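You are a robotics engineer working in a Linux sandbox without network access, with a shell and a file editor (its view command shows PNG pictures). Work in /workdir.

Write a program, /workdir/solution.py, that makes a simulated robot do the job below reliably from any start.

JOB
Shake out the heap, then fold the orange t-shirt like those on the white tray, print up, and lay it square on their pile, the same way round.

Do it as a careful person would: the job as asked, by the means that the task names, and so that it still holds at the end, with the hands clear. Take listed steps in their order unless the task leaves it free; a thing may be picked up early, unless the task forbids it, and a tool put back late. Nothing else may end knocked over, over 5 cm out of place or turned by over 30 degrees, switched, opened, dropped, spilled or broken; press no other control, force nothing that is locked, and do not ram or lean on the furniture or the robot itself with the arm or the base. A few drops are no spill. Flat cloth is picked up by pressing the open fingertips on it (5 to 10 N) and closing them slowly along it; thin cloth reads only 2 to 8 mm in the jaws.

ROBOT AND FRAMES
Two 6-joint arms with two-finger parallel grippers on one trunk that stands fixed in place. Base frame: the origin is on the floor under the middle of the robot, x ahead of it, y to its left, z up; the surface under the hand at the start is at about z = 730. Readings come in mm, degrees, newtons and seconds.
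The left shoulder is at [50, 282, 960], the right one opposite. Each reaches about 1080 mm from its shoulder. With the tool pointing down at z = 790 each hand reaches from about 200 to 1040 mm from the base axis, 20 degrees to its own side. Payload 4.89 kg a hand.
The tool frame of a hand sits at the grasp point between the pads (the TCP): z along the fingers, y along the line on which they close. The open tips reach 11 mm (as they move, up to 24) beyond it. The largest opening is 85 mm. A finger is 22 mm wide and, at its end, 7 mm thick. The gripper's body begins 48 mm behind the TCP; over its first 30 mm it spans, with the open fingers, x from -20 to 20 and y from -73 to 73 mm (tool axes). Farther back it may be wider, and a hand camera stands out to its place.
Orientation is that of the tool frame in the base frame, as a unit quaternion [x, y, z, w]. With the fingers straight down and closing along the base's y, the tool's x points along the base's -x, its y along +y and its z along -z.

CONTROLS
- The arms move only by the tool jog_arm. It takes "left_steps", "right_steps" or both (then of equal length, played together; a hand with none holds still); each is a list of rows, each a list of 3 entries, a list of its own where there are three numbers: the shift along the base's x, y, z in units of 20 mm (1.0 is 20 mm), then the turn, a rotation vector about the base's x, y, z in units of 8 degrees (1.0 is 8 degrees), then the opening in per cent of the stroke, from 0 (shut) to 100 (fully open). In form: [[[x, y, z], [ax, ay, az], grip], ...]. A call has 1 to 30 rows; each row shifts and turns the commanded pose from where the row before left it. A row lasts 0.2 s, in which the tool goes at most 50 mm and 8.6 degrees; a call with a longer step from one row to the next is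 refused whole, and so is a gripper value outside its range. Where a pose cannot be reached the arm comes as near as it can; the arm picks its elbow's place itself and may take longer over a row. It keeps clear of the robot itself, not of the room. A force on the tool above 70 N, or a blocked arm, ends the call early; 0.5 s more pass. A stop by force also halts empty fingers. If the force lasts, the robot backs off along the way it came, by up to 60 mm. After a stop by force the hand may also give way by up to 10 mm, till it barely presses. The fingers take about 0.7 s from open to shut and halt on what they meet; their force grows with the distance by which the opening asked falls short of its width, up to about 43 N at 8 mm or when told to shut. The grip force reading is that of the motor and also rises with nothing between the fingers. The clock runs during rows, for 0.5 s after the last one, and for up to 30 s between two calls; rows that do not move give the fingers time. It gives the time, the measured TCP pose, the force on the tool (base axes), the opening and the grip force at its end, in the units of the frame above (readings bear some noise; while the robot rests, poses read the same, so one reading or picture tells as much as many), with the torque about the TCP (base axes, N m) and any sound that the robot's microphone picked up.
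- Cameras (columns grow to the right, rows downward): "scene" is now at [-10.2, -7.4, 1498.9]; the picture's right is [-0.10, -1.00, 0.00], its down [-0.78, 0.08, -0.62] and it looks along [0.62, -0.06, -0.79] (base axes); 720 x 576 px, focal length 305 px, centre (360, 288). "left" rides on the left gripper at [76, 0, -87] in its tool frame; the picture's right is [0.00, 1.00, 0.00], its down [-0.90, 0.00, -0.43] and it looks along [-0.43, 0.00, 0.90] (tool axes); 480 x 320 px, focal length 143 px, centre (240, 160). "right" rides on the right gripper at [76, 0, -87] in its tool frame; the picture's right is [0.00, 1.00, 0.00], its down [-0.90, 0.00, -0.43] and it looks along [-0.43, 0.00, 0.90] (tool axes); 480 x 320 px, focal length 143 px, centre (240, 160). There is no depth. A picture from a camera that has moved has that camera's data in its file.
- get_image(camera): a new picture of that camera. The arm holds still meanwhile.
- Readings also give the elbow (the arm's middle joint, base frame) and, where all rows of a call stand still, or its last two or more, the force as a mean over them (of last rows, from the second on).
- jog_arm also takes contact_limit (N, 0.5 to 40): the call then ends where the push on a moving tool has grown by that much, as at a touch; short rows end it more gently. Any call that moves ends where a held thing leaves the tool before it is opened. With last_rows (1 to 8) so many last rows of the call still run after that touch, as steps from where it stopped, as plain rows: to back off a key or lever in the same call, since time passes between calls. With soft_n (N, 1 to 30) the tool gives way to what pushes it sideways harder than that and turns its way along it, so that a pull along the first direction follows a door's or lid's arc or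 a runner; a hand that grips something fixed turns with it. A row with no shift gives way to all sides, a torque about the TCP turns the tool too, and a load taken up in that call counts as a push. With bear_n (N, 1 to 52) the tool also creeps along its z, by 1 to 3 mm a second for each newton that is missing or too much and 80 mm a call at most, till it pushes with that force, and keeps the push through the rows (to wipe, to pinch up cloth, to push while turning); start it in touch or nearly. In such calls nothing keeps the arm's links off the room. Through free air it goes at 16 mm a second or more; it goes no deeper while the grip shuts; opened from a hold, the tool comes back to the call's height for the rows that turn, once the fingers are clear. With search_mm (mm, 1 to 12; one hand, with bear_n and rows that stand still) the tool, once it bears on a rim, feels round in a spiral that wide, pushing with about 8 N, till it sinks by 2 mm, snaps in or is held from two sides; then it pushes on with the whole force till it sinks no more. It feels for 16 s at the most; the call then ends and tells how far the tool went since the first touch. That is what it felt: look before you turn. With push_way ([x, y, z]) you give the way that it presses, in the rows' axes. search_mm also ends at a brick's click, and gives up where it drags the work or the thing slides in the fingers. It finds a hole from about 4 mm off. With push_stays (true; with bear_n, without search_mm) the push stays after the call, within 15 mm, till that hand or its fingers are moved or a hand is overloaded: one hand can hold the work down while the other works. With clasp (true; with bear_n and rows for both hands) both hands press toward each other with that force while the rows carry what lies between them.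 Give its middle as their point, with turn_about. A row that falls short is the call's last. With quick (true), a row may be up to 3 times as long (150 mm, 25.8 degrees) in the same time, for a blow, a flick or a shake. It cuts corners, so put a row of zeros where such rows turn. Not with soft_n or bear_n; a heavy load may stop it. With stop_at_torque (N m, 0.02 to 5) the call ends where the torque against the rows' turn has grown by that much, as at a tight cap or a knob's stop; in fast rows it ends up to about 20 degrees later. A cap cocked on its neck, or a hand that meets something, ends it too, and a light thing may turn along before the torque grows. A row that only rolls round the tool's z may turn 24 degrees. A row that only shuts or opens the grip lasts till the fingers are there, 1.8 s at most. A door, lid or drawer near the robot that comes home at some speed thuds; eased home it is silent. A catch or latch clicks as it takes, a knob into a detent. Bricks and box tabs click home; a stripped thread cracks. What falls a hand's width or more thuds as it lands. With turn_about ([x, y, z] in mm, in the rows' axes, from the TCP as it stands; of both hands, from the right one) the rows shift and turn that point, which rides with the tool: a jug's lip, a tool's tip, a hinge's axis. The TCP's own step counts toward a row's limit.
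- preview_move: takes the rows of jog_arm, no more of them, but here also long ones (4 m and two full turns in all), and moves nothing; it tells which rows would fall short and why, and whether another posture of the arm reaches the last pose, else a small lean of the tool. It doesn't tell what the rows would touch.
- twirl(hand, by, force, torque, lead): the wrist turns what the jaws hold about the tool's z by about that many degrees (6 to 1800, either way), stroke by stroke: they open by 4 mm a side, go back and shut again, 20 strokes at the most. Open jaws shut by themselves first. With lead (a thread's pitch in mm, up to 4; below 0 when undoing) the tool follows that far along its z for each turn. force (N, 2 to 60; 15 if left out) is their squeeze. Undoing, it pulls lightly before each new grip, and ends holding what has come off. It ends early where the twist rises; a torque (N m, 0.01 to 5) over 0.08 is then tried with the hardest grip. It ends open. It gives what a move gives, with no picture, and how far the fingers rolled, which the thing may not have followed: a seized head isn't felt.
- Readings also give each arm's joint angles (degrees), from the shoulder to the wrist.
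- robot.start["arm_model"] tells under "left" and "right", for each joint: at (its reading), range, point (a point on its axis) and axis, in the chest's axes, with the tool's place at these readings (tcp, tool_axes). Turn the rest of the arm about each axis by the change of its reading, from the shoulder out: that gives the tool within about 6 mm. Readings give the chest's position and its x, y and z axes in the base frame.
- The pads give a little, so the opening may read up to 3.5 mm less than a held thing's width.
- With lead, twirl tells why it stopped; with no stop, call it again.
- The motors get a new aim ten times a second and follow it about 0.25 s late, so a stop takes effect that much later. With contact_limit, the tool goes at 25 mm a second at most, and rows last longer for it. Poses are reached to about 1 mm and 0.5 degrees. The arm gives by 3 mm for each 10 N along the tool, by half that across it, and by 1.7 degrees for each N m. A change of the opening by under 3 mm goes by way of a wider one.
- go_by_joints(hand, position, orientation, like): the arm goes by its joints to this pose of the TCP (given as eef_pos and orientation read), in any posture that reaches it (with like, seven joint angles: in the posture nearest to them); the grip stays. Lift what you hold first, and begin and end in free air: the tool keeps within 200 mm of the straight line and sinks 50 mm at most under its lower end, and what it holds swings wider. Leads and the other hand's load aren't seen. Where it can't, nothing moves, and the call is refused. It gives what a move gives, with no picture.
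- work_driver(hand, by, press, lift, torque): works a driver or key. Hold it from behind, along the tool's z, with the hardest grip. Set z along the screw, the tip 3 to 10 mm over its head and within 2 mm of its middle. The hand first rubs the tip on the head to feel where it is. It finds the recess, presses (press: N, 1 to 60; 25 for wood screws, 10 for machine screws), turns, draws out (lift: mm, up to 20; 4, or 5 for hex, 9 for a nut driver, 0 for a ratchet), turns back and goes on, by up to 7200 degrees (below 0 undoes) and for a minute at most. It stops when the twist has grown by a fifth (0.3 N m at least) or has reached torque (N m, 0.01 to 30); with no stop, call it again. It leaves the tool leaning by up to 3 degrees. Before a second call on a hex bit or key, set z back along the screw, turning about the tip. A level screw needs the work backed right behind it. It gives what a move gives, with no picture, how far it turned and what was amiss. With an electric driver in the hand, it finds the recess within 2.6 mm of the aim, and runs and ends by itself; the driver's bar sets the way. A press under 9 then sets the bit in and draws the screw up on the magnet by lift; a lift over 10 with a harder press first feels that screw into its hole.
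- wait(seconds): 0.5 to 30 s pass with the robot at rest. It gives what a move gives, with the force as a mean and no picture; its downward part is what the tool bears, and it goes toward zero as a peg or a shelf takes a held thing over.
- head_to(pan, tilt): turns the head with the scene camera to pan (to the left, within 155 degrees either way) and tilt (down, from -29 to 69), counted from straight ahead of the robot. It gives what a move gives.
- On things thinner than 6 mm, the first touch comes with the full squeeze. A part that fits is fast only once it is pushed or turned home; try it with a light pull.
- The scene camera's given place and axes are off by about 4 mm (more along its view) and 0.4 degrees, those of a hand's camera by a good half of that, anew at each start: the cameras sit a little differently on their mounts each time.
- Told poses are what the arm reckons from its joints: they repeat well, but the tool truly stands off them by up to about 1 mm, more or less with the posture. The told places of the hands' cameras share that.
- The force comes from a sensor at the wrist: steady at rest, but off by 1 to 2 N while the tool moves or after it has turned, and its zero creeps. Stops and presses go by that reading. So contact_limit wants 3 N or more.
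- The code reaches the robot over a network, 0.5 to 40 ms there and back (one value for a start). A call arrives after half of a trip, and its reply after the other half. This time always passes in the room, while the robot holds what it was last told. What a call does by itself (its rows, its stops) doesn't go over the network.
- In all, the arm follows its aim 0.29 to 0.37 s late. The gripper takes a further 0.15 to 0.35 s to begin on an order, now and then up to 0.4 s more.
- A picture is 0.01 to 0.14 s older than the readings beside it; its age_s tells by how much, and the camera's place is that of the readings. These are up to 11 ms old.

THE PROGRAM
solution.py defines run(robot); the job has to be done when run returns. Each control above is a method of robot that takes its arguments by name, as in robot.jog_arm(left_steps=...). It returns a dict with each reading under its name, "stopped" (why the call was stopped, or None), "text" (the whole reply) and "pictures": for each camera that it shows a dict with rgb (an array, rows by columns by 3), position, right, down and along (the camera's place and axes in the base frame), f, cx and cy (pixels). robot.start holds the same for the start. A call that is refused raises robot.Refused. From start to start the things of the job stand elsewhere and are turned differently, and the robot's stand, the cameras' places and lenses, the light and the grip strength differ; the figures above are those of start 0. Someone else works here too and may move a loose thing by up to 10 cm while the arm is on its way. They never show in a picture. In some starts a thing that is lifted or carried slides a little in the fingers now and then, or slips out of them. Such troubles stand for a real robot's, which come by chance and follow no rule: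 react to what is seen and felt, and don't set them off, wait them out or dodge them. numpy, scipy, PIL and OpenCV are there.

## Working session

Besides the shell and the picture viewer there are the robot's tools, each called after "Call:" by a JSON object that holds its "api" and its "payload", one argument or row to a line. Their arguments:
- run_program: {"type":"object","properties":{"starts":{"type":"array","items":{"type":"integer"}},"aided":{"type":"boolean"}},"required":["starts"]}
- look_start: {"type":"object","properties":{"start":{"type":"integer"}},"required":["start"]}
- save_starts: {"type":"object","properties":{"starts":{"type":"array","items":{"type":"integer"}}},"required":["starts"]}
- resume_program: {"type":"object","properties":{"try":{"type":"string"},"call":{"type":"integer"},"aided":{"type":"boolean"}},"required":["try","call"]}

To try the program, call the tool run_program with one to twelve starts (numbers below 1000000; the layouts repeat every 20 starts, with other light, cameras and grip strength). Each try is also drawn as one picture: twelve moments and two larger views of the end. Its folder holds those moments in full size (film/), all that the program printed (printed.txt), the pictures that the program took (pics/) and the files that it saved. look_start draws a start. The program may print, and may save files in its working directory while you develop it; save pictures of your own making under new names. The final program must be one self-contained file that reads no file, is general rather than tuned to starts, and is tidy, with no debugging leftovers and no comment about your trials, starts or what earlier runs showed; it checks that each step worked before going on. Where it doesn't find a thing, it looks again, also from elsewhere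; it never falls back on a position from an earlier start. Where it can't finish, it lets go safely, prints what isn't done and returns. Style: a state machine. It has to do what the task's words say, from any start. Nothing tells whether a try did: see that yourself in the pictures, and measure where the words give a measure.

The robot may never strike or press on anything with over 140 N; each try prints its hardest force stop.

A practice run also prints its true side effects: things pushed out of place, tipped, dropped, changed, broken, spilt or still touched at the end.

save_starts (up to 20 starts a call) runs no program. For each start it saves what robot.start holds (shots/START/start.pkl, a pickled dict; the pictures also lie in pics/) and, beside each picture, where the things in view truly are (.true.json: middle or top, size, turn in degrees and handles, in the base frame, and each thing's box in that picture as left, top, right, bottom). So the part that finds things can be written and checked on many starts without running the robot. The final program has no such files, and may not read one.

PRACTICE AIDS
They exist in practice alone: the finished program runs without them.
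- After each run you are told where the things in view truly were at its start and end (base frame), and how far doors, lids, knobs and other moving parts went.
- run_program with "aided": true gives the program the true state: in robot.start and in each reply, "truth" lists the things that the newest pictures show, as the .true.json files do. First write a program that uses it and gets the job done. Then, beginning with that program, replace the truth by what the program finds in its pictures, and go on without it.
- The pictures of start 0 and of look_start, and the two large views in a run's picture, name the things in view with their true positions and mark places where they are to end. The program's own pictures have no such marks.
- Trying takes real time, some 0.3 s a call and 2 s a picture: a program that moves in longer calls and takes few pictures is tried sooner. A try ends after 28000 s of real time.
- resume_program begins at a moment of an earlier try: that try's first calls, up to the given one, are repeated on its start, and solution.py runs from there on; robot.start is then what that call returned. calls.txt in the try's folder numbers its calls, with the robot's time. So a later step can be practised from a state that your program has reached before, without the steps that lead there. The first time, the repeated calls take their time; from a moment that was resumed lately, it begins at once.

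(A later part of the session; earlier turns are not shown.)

View /workdir/v/b.png

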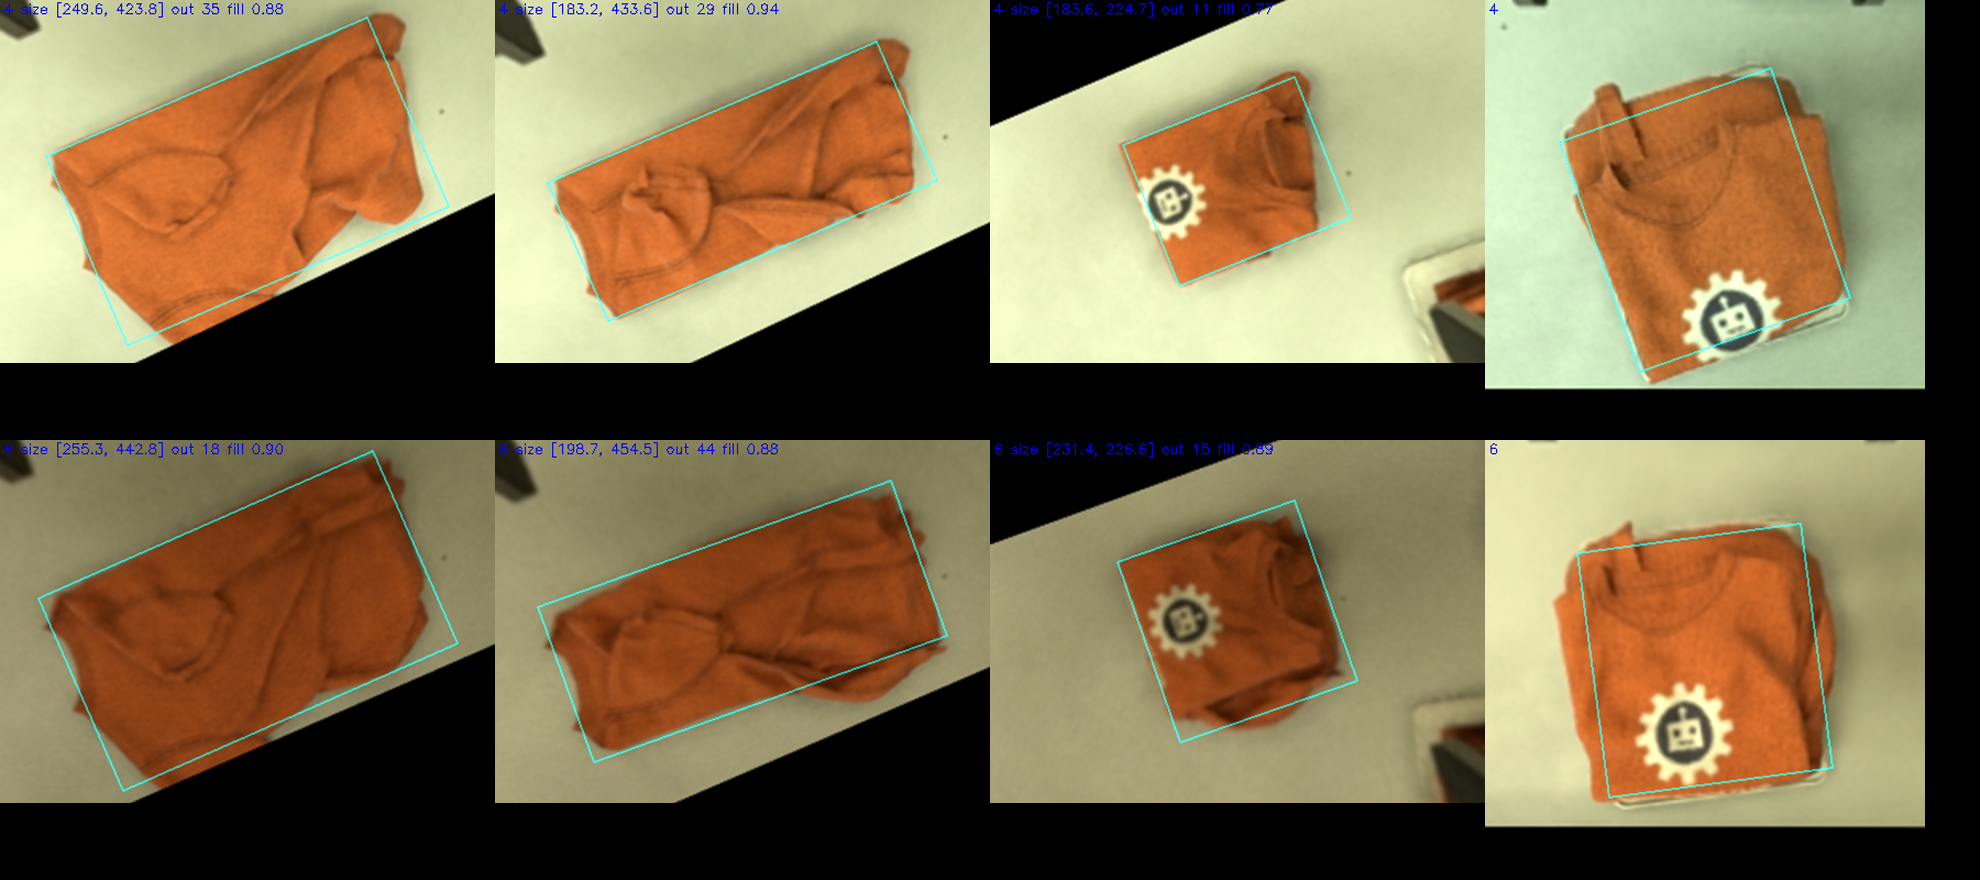

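View /workdir/v/a.png

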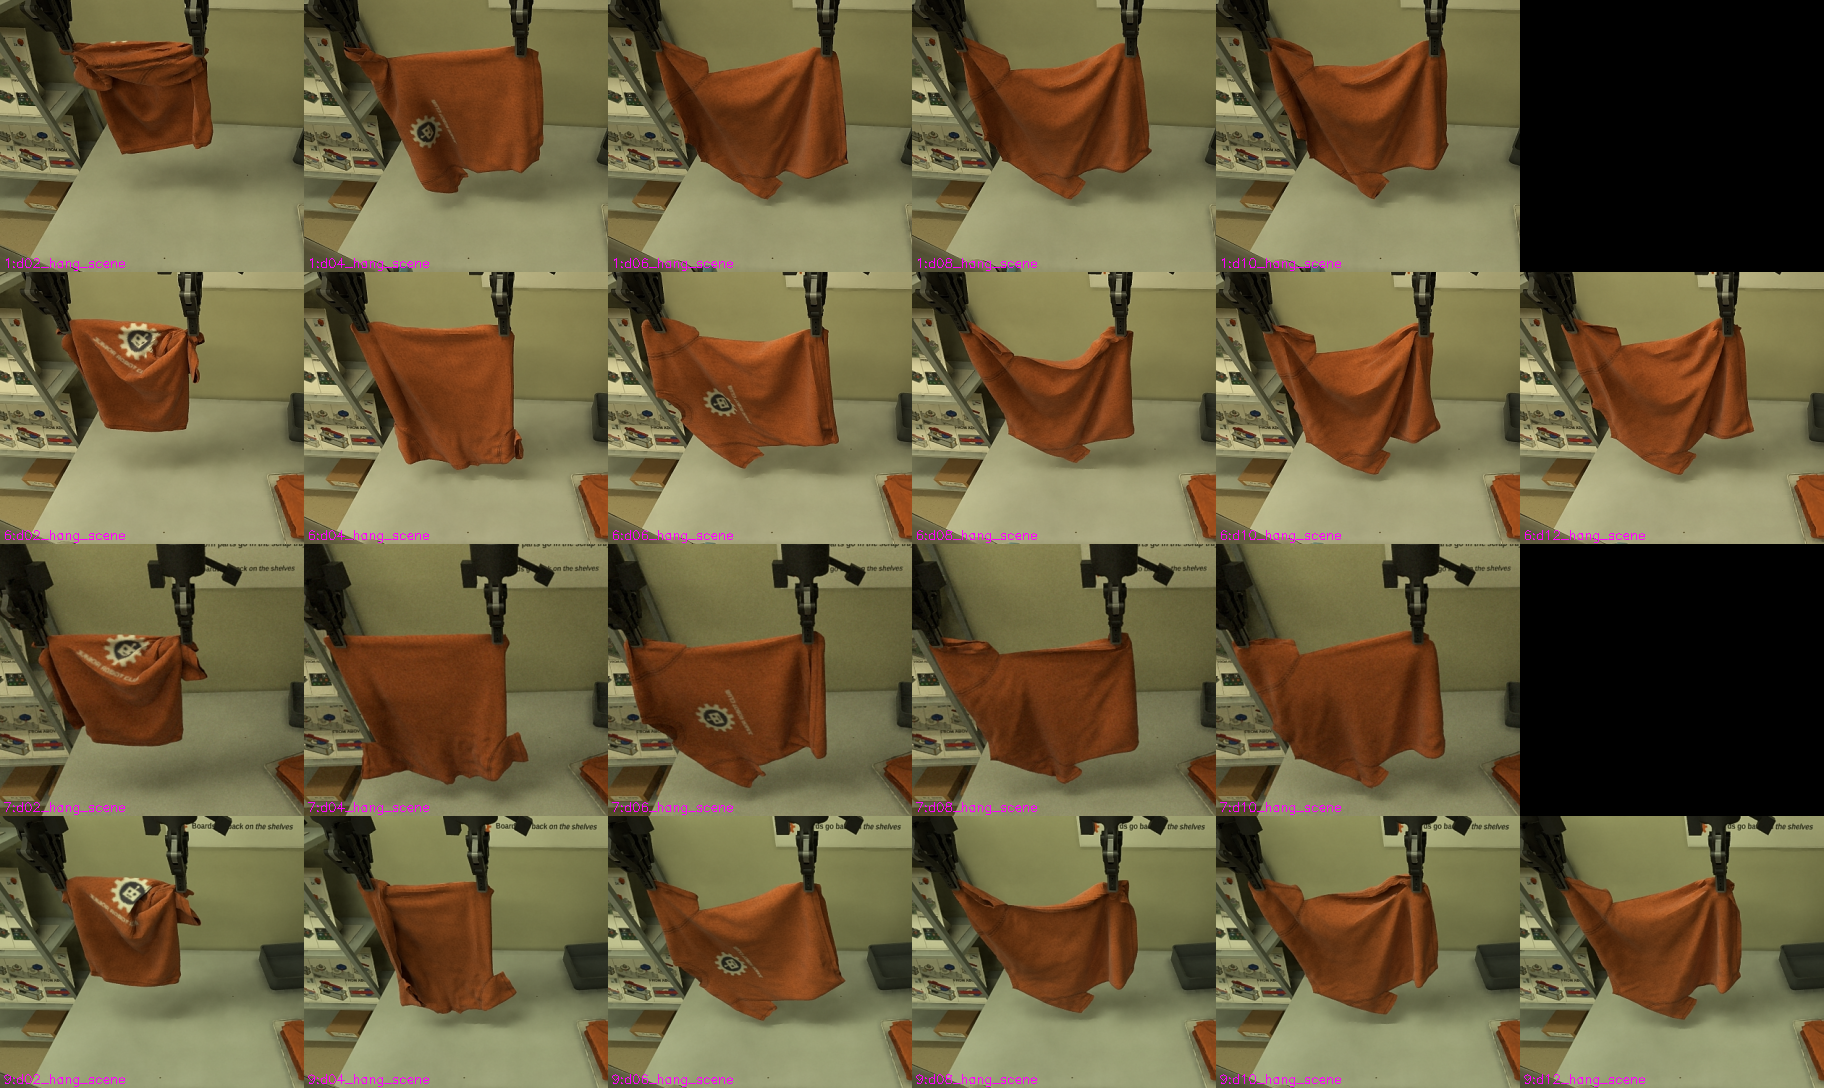

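```bash
cd /workdir; cat mock.py; cat coll.py; grep -h "jog\|STATE\|CORNERS\|STRETCH" runs/009_start9/log.txt | sed -n 30,62p | cut -c1-260
```

```text
"""Dry run with painted pictures: catches crashes, too long rows and unreachable poses."""
import sys,os,pickle,json,numpy as np,cv2,shutil
from scipy.spatial.transform import Rotation as Rot
sys.path.insert(0,'/workdir')
import kin,coll
class Refused(Exception): pass
G={}
class Mock:
    Refused=Refused
    def __init__(s,start,check=True):
        s.start=pickle.load(open(f'/workdir/shots/{start}/start.pkl','rb'))
        T=json.load(open(f'/workdir/shots/{start}/pics/000_scene.true.json'))['things']
        s.pile=max([t for t in T if t['name'].startswith('folded')],key=lambda t:t['centre'][2])
        s.heap=np.array([t for t in T if 'club' in t['name']][0]['centre'][:2])
        s.st={k:v for k,v in s.start.items() if k not in('pictures','arm_model')}
        s.st['text']=''
        s.q={h:np.array(s.start[h+'_joint angles'])[kin.IDX] for h in('left','right')}
        s.check=check; s.shape=None; s.logo=None; s.job_n=1
        sc={k:(np.array(v) if isinstance(v,list) else v) for k,v in s.start['pictures']['scene'].items()}; s.sc=sc
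        v=G['View'](sc); hp=min(v.patches(G['MAP_XY'][...,0]>0),key=lambda p:np.linalg.norm(p.centre-s.heap))
        s.shape=hp.outline; s.bg=sc['rgb'].copy()
        m=np.zeros(s.bg.shape[:2],np.uint8); cv2.fillPoly(m,[G['project'](sc,np.c_[hp.outline,np.full(len(hp.outline),734)]).astype(np.int32)],1)
        s.bg=cv2.inpaint(s.bg,cv2.dilate(m,np.ones((15,15),np.uint8)),5,cv2.INPAINT_TELEA)
        s.extra=[]
    def jog_arm(s,left_steps=None,right_steps=None,quick=False,contact_limit=None,**kw):
        n=0; Q={}
        if left_steps and right_steps: assert len(left_steps)==len(right_steps)
        s.st['stopped']=None
        if contact_limit: left_steps=left_steps[:1]; right_steps=right_steps[:1]; s.st['stopped']='contact'
        for h,rows in(('left',left_steps),('right',right_steps)):
            if not rows: continue
            json.dumps(rows)
            assert 1<=len(rows)<=30; n=len(rows)
            p=np.array(s.st[h+'_eef_pos']); r=Rot.from_quat(s.st[h+'_orientation'])
            for k,(d,a,g) in enumerate(rows):
                m=3 if quick else 1
                assert np.linalg.norm(d)*20<=50*m+1e-6,('long',d); assert np.linalg.norm(a)*8<=8.6*m+1e-6,('turn',a); assert 0<=g<=100
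                p=p+np.array(d)*20; r=Rot.from_rotvec(np.array(a)*8,degrees=True)*r
                if s.check and (k%3==2 or k==n-1):
                    s.q[h],e=kin.ik(h,p,r,s.q[h])
                    Q.setdefault(k,{})[h]=s.q[h].copy()
                    if e>2: print('   !!! UNREACHABLE call',G['_D']['calls'],h,p.round(0),round(e,1),s.q[h].round(0))
            tip=p[2]+23*r.apply([0,0,1])[2]; s.st[h+'_wrist_force']=[0,0,max(0,(734.5-tip)*2.4)]
            s.st[h+'_eef_pos']=p.round(1).tolist(); s.st[h+'_orientation']=r.as_quat().tolist(); s.st[h+'_opening']=max(3.0,g*0.85)
            s.st[h+'_joint angles']=np.insert(s.q[h],2,0).tolist()
        g=min([coll.gaps(q['left'],q['right'],1)[0] for q in Q.values()],default=(99,))
        if g[0]<45: G['_log']('!!! NEAR',g,s.st['left_eef_pos'],s.st['right_eef_pos'])
        d=np.subtract(s.st['left_eef_pos'],s.st['right_eef_pos']); L=np.linalg.norm(d[:2]); lim=getattr(s,'lim',300 if s.job_n<3 else 370)
        if s.st['left_eef_pos'][2]>1200 and L>lim:
            s.st['left_wrist_force']=(-d/L*(L-lim)*.1).tolist(); s.st['right_wrist_force']=(d/L*(L-lim)*.1).tolist()
        s.st['clock']+=n*0.2+0.7
        return dict(s.st,pictures={})
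    def preview_move(s,**kw): return dict(s.st,text='every row is in reach')
    def wait(s,seconds): s.st['clock']+=seconds; return dict(s.st)
    def head_to(s,pan,tilt): return dict(s.st)
    def paint(s,p,pts,z,col):
        cv2.fillPoly(p['rgb'],[np.round(G['project'](p,np.c_[pts,np.broadcast_to(z,len(pts))])*8).astype(np.int32)],col,shift=3)
    def get_image(s,camera):
        F=G['Frame']; ring=np.array([G['unit'](a) for a in range(0,360,20)])*45
        if camera=='scene': p=dict(s.sc,rgb=s.bg.copy())
        else:
            r=Rot.from_quat(s.st[camera+'_orientation'])
            p=dict(position=np.array(s.st[camera+'_eef_pos'])+r.apply([76,0,-87]),right=r.apply([0,1,0]),down=r.apply([-.903,0,-.43]),along=r.apply([-.43,0,.903]),f=143,cx=240,cy=160,rgb=np.full((320,480,3),170,np.uint8))
            f=F(s.pile['centre'][:2],s.pile['yaw']-90)
            s.paint(p,f.world([[-107,-122],[107,-122],[107,122],[-107,122]]),790,(200,90,30)); s.paint(p,f.world(ring+[0,28]),796,(200,200,200))
        s.paint(p,s.shape,s.z if hasattr(s,'z') else 736,(200,90,30))
        if s.logo is not None: s.paint(p,s.logo+ring,s.z if hasattr(s,'z') else 736,(200,200,200))
        return {'pictures':{camera:p},'text':'','stopped':None}
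if __name__=='__main__':
  for st in sys.argv[1:]:
    shutil.rmtree('/tmp/mock',ignore_errors=True); os.makedirs('/tmp/mock'); os.chdir('/tmp/mock')
    G.clear(); exec(compile(open('/workdir/solution.py').read(),'/workdir/solution.py','exec'),G)
    m=Mock(int(st)); F=G['Frame']; S=G['SHAPE']
    def laid(job,out):
        n=job.spreads; m.logo=None; m.job_n=n+1
        if n==1: m.shape=job.stage+np.array([[-140,-200],[-140,200],[110,160],[100,-150]])
        elif n==2:
            f=F(job.stage+(310,0),180); m.shape=f.world(S)
            if int(st)%2: m.logo=f.world((0,150))
        else:
            m.shape=job.layout.world(S)
            if n==3: m.logo=job.layout.world((0,150))
    def side(job,out,*a):
        if not job.sides: m.shape=job.layout.world([[-107,20],[-50,0],[50,0],[107,20],[107,478],[-107,478]])
    def half(job,out): m.shape=job.layout.world([[-107,240],[107,240],[107,478],[-107,478]]); m.logo=job.layout.world((0,325))
    def stacked(job,out):
        f=job.pile.frame; m.shape=f.world([[-107,-122],[107,-122],[107,122],[-107,122]]); m.logo=f.world((0,28)); m.z=815
    G['_after'](G['Job'],'shake_out',laid); G['_after'](G['Job'],'fold_side',side); G['_after'](G['Job'],'fold_half',half); G['_after'](G['Job'],'stack',stacked)
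    G['run'](m); print('END',st,m.st['clock'])
    print(''.join(l for l in open('log.txt') if '  jog' not in l and '  pic' not in l and 'STATE' not in l))
import numpy as np, kin, re, glob
from scipy.spatial.transform import Rotation as Rot
def caps(h,q):
    pos,rot,P=kin.fk(h,q,True)
    off=P[1]-P[0]; n=off/np.linalg.norm(off)      # toward the inside
    elbow_in=P[2]+n*131; z=rot[:,2]; w3=P[5]; w2=P[4]; w1=P[3]
    ax5=(w3-w2)/np.linalg.norm(w3-w2)
    w3c=pos-z*242+0*z
    C={'shoulder':(P[0],P[1]+n*10,62),'upper':(P[1],elbow_in,56),'elbow':(P[2],elbow_in+n*10,62),'fore':(P[2],w1,45),'w1':(w1-n*15,w2,42),'w2':(w2-ax5*15,w3c,42),'w3':(w3c-z*15,pos-z*130,42),'grip':(pos-z*130,pos-z*55,42),'cam':(pos-z*110,pos+rot@np.array([76,0,-87]),20)}
    return C
def segd(a,b,c,d):
    t=np.linspace(0,1,25)[:,None]; p=a+(b-a)*t; v=d-c; s=np.clip((p-c)@v/(v@v),0,1)[:,None]
    return np.linalg.norm(p-c-s*v,axis=1).min()
def gaps(ql,qr,n=3):
    L,R=caps('left',ql),caps('right',qr)
    return sorted((round(segd(*L[a][:2],*R[b][:2])-L[a][2]-R[b][2]),a,b) for a in L for b in R)[:n]
if __name__=='__main__':
    pos,rot,P=kin.fk('left',np.array([3.93,4.93,92.37,97.42,90.02,3.94]),True); print(P,pos)
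    for f in sorted(glob.glob('runs/008*/log.txt')):
        n=0
        for l in open(f):
            if 'TEXT' in l and n<3:
                m=re.findall(r'\(\[([-\d., ]+)\], ',l); o=re.search(r'left_orientation: (\[.*?\])',l)
                pl,pr=np.array(eval(m[0])),np.array(eval(m[1])); rl=Rot.from_quat(eval(o[1]))
                yaw=(rl*Rot.from_quat([0,1,0,0]).inv()).as_rotvec(degrees=True)
                line=np.degrees(np.arctan2(*(pl-pr)[1::-1]))
                rr=Rot.from_rotvec([0,0,np.radians(line)])*Rot.from_quat([0,1,0,0])
                if pl[1]<0: rr=Rot.from_rotvec(12*np.array([np.sin(np.radians(line)),-np.cos(np.radians(line)),0]),degrees=True)*rr
                ql=kin.follow('left',[(pl,rl)],verbose=False); qr=kin.follow('right',[(pr,rr)],verbose=False)
                print(f[5:17],pl,pr,gaps(ql,qr)); n+=1
03:19:39 t=56.4 #35 CORNERS [[561.0, 340.1], [632.0, 98.7]] [[-2.9, 0.1], [-4.7, -0.6]]
03:19:50 t=58.5 #36   jog 3 {}  ([544.4, 319.9, 776.8], 42.3, [0.3, -4.0, 1.8]) ([604.4, 109.5, 777.2], 41.5, [5.7, 2.5, 6.2]) 
03:20:21 t=60.9 #37   jog 2 {}  ([544.9, 319.7, 756.0], 44.4, [0.4, -4.2, 9.2]) ([604.3, 109.1, 754.6], 41.5, [5.7, 2.6, 8.9]) 
03:20:40 t=62.4 #38   jog 1 {}  ([544.8, 319.6, 756.3], 42.3, [-0.6, -2.9, 10.7]) ([604.5, 109.3, 754.2], 42.0, [5.5, 1.6, 12.4]) 
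03:21:29 t=65.4 #39   jog 7 {}  ([524.6, 314.1, 764.3], 7.5, [0.9, -3.3, 0.6]) ([584.8, 103.1, 761.8], 3.5, [5.8, 2.7, 5.1]) 
03:22:39 t=69.1 #40   jog 13 {}  ([499.7, 301.1, 1297.4], 7.5, [0.7, -4.3, 0.8]) ([499.0, 96.7, 1298.1], 3.5, [5.3, 2.4, 5.3]) 
03:22:50 t=70.0 #41   jog 1 {}  ([499.6, 312.4, 1298.1], 7.5, [0.5, -4.8, 0.8]) ([499.1, 86.4, 1298.6], 3.5, [5.6, 1.9, 4.6]) 
03:23:01 t=70.9 #42   jog 1 {}  ([500.1, 323.3, 1298.0], 7.5, [0.2, -7.0, 0.9]) ([499.6, 75.4, 1297.4], 3.5, [5.1, 4.8, 5.1]) 
03:23:01 t=70.9 #42 STRETCH 240
03:23:30 t=72.8 #43   jog 6 {'quick': True}  ([499.3, 320.3, 1298.5], 7.5, [1.2, -6.2, 1.0]) ([499.4, 79.2, 1298.3], 3.5, [4.8, 3.4, 4.7]) 
03:24:14 t=75.8 #45   jog 11 {}  ([827.8, 319.3, 1208.1], 7.5, [0.8, -5.8, 1.3]) ([820.3, 73.8, 1204.9], 3.5, [7.2, 2.6, 5.1]) 
03:25:10 t=79.3 #46   jog 14 {}  ([375.3, 320.3, 773.6], 7.5, [1.1, -5.7, 2.4]) ([375.8, 80.4, 773.5], 3.5, [5.5, 3.9, 4.8]) 
03:25:46 t=81.8 #47   jog 6 {}  ([340.2, 320.9, 906.7], 40.3, [0.6, -4.6, 1.0]) ([340.4, 79.6, 906.9], 39.7, [5.5, 2.3, 4.6]) 
03:25:46 t=81.8 #47 STATE inspect
03:25:48 t=84.8 #48   jog 11 {}  ([520.4, 429.6, 1133.4], 84.7, [0.0, -4.4, 1.6]) ([519.7, -329.2, 1133.6], 85.3, [5.5, 2.4, 5.4]) 
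03:25:50 t=84.8 #50 STATE shake_out
03:25:53 t=88.8 #51   jog 16 {}  ([697.4, 34.2, 873.4], 84.7, [0.8, -5.7, 2.5]) ([364.7, 86.7, 873.9], 85.3, [-0.6, -0.3, -0.2]) 
03:25:55 t=88.8 #53 CORNERS [[700.5, 9.5], [349.2, 66.1]] [[-4.8, -1.0], [-11.4, -0.2]]
03:25:59 t=90.9 #54   jog 3 {}  ([692.5, 26.6, 777.1], 38.3, [0.6, -5.6, 2.3]) ([352.7, 85.5, 777.4], 37.7, [-0.6, -0.7, -0.3]) 
03:26:07 t=92.0 #55   jog 2 {}  ([693.0, 26.5, 755.0], 38.9, [0.3, -5.9, 6.6]) ([353.2, 85.5, 754.9], 38.0, [-0.9, -1.1, 4.0]) 
03:26:16 t=93.0 #56   jog 1 {}  ([693.0, 26.3, 754.8], 38.9, [-0.7, -5.4, 8.9]) ([353.3, 85.9, 754.6], 38.3, [-1.4, -0.9, 7.1]) 
03:26:43 t=95.1 #57   jog 7 {}  ([696.1, 45.5, 762.0], 2.9, [1.4, -5.5, 2.1]) ([355.2, 103.6, 762.1], 4.1, [-0.7, -0.3, -0.3]) 
03:27:39 t=99.6 #58   jog 18 {}  ([499.4, 365.7, 1297.8], 2.9, [0.9, -3.9, 1.8]) ([501.1, 35.4, 1297.6], 4.1, [4.7, 1.5, 4.5]) 
03:27:46 t=100.5 #59   jog 1 {}  ([500.3, 367.9, 1297.9], 2.9, [0.4, -4.3, 0.9]) ([500.1, 32.3, 1297.4], 4.1, [4.8, 2.3, 5.2]) 
03:27:46 t=100.5 #59 STRETCH 336
03:28:04 t=102.5 #60   jog 6 {'quick': True}  ([499.9, 368.2, 1298.4], 2.9, [1.3, -4.5, 1.1]) ([499.6, 32.1, 1299.1], 4.1, [4.3, 2.5, 5.1]) 
03:28:33 t=105.0 #62   jog 9 {}  ([285.2, 323.9, 1245.1], 2.9, [1.2, -4.8, 2.5]) ([311.7, -11.3, 1244.4], 3.5, [1.2, 2.8, 5.5]) 
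03:29:24 t=108.7 #63   jog 15 {}  ([772.7, 362.1, 766.5], 2.9, [0.2, -4.2, 2.1]) ([798.5, 26.6, 766.8], 3.5, [4.4, 2.3, 5.3]) 
03:29:44 t=111.3 #64   jog 6 {}  ([807.5, 364.6, 900.1], 39.7, [0.6, -4.1, 1.4]) ([833.1, 28.7, 901.1], 39.7, [5.2, 1.9, 4.8]) 
03:29:44 t=111.3 #64 STATE inspect
03:29:49 t=114.5 #65   jog 12 {}  ([520.3, 430.2, 1134.0], 84.7, [1.2, -4.1, 1.4]) ([520.0, -329.5, 1132.7], 85.3, [5.3, 3.0, 5.3]) 
03:29:52 t=114.5 #67 STATE shake_out
03:29:56 t=117.8 #68   jog 11 {}  ([330.5, 177.1, 873.0], 84.7, [-0.1, -2.2, 1.3]) ([568.4, -56.1, 872.9], 84.7, [6.0, 2.6, 7.1]) 
```

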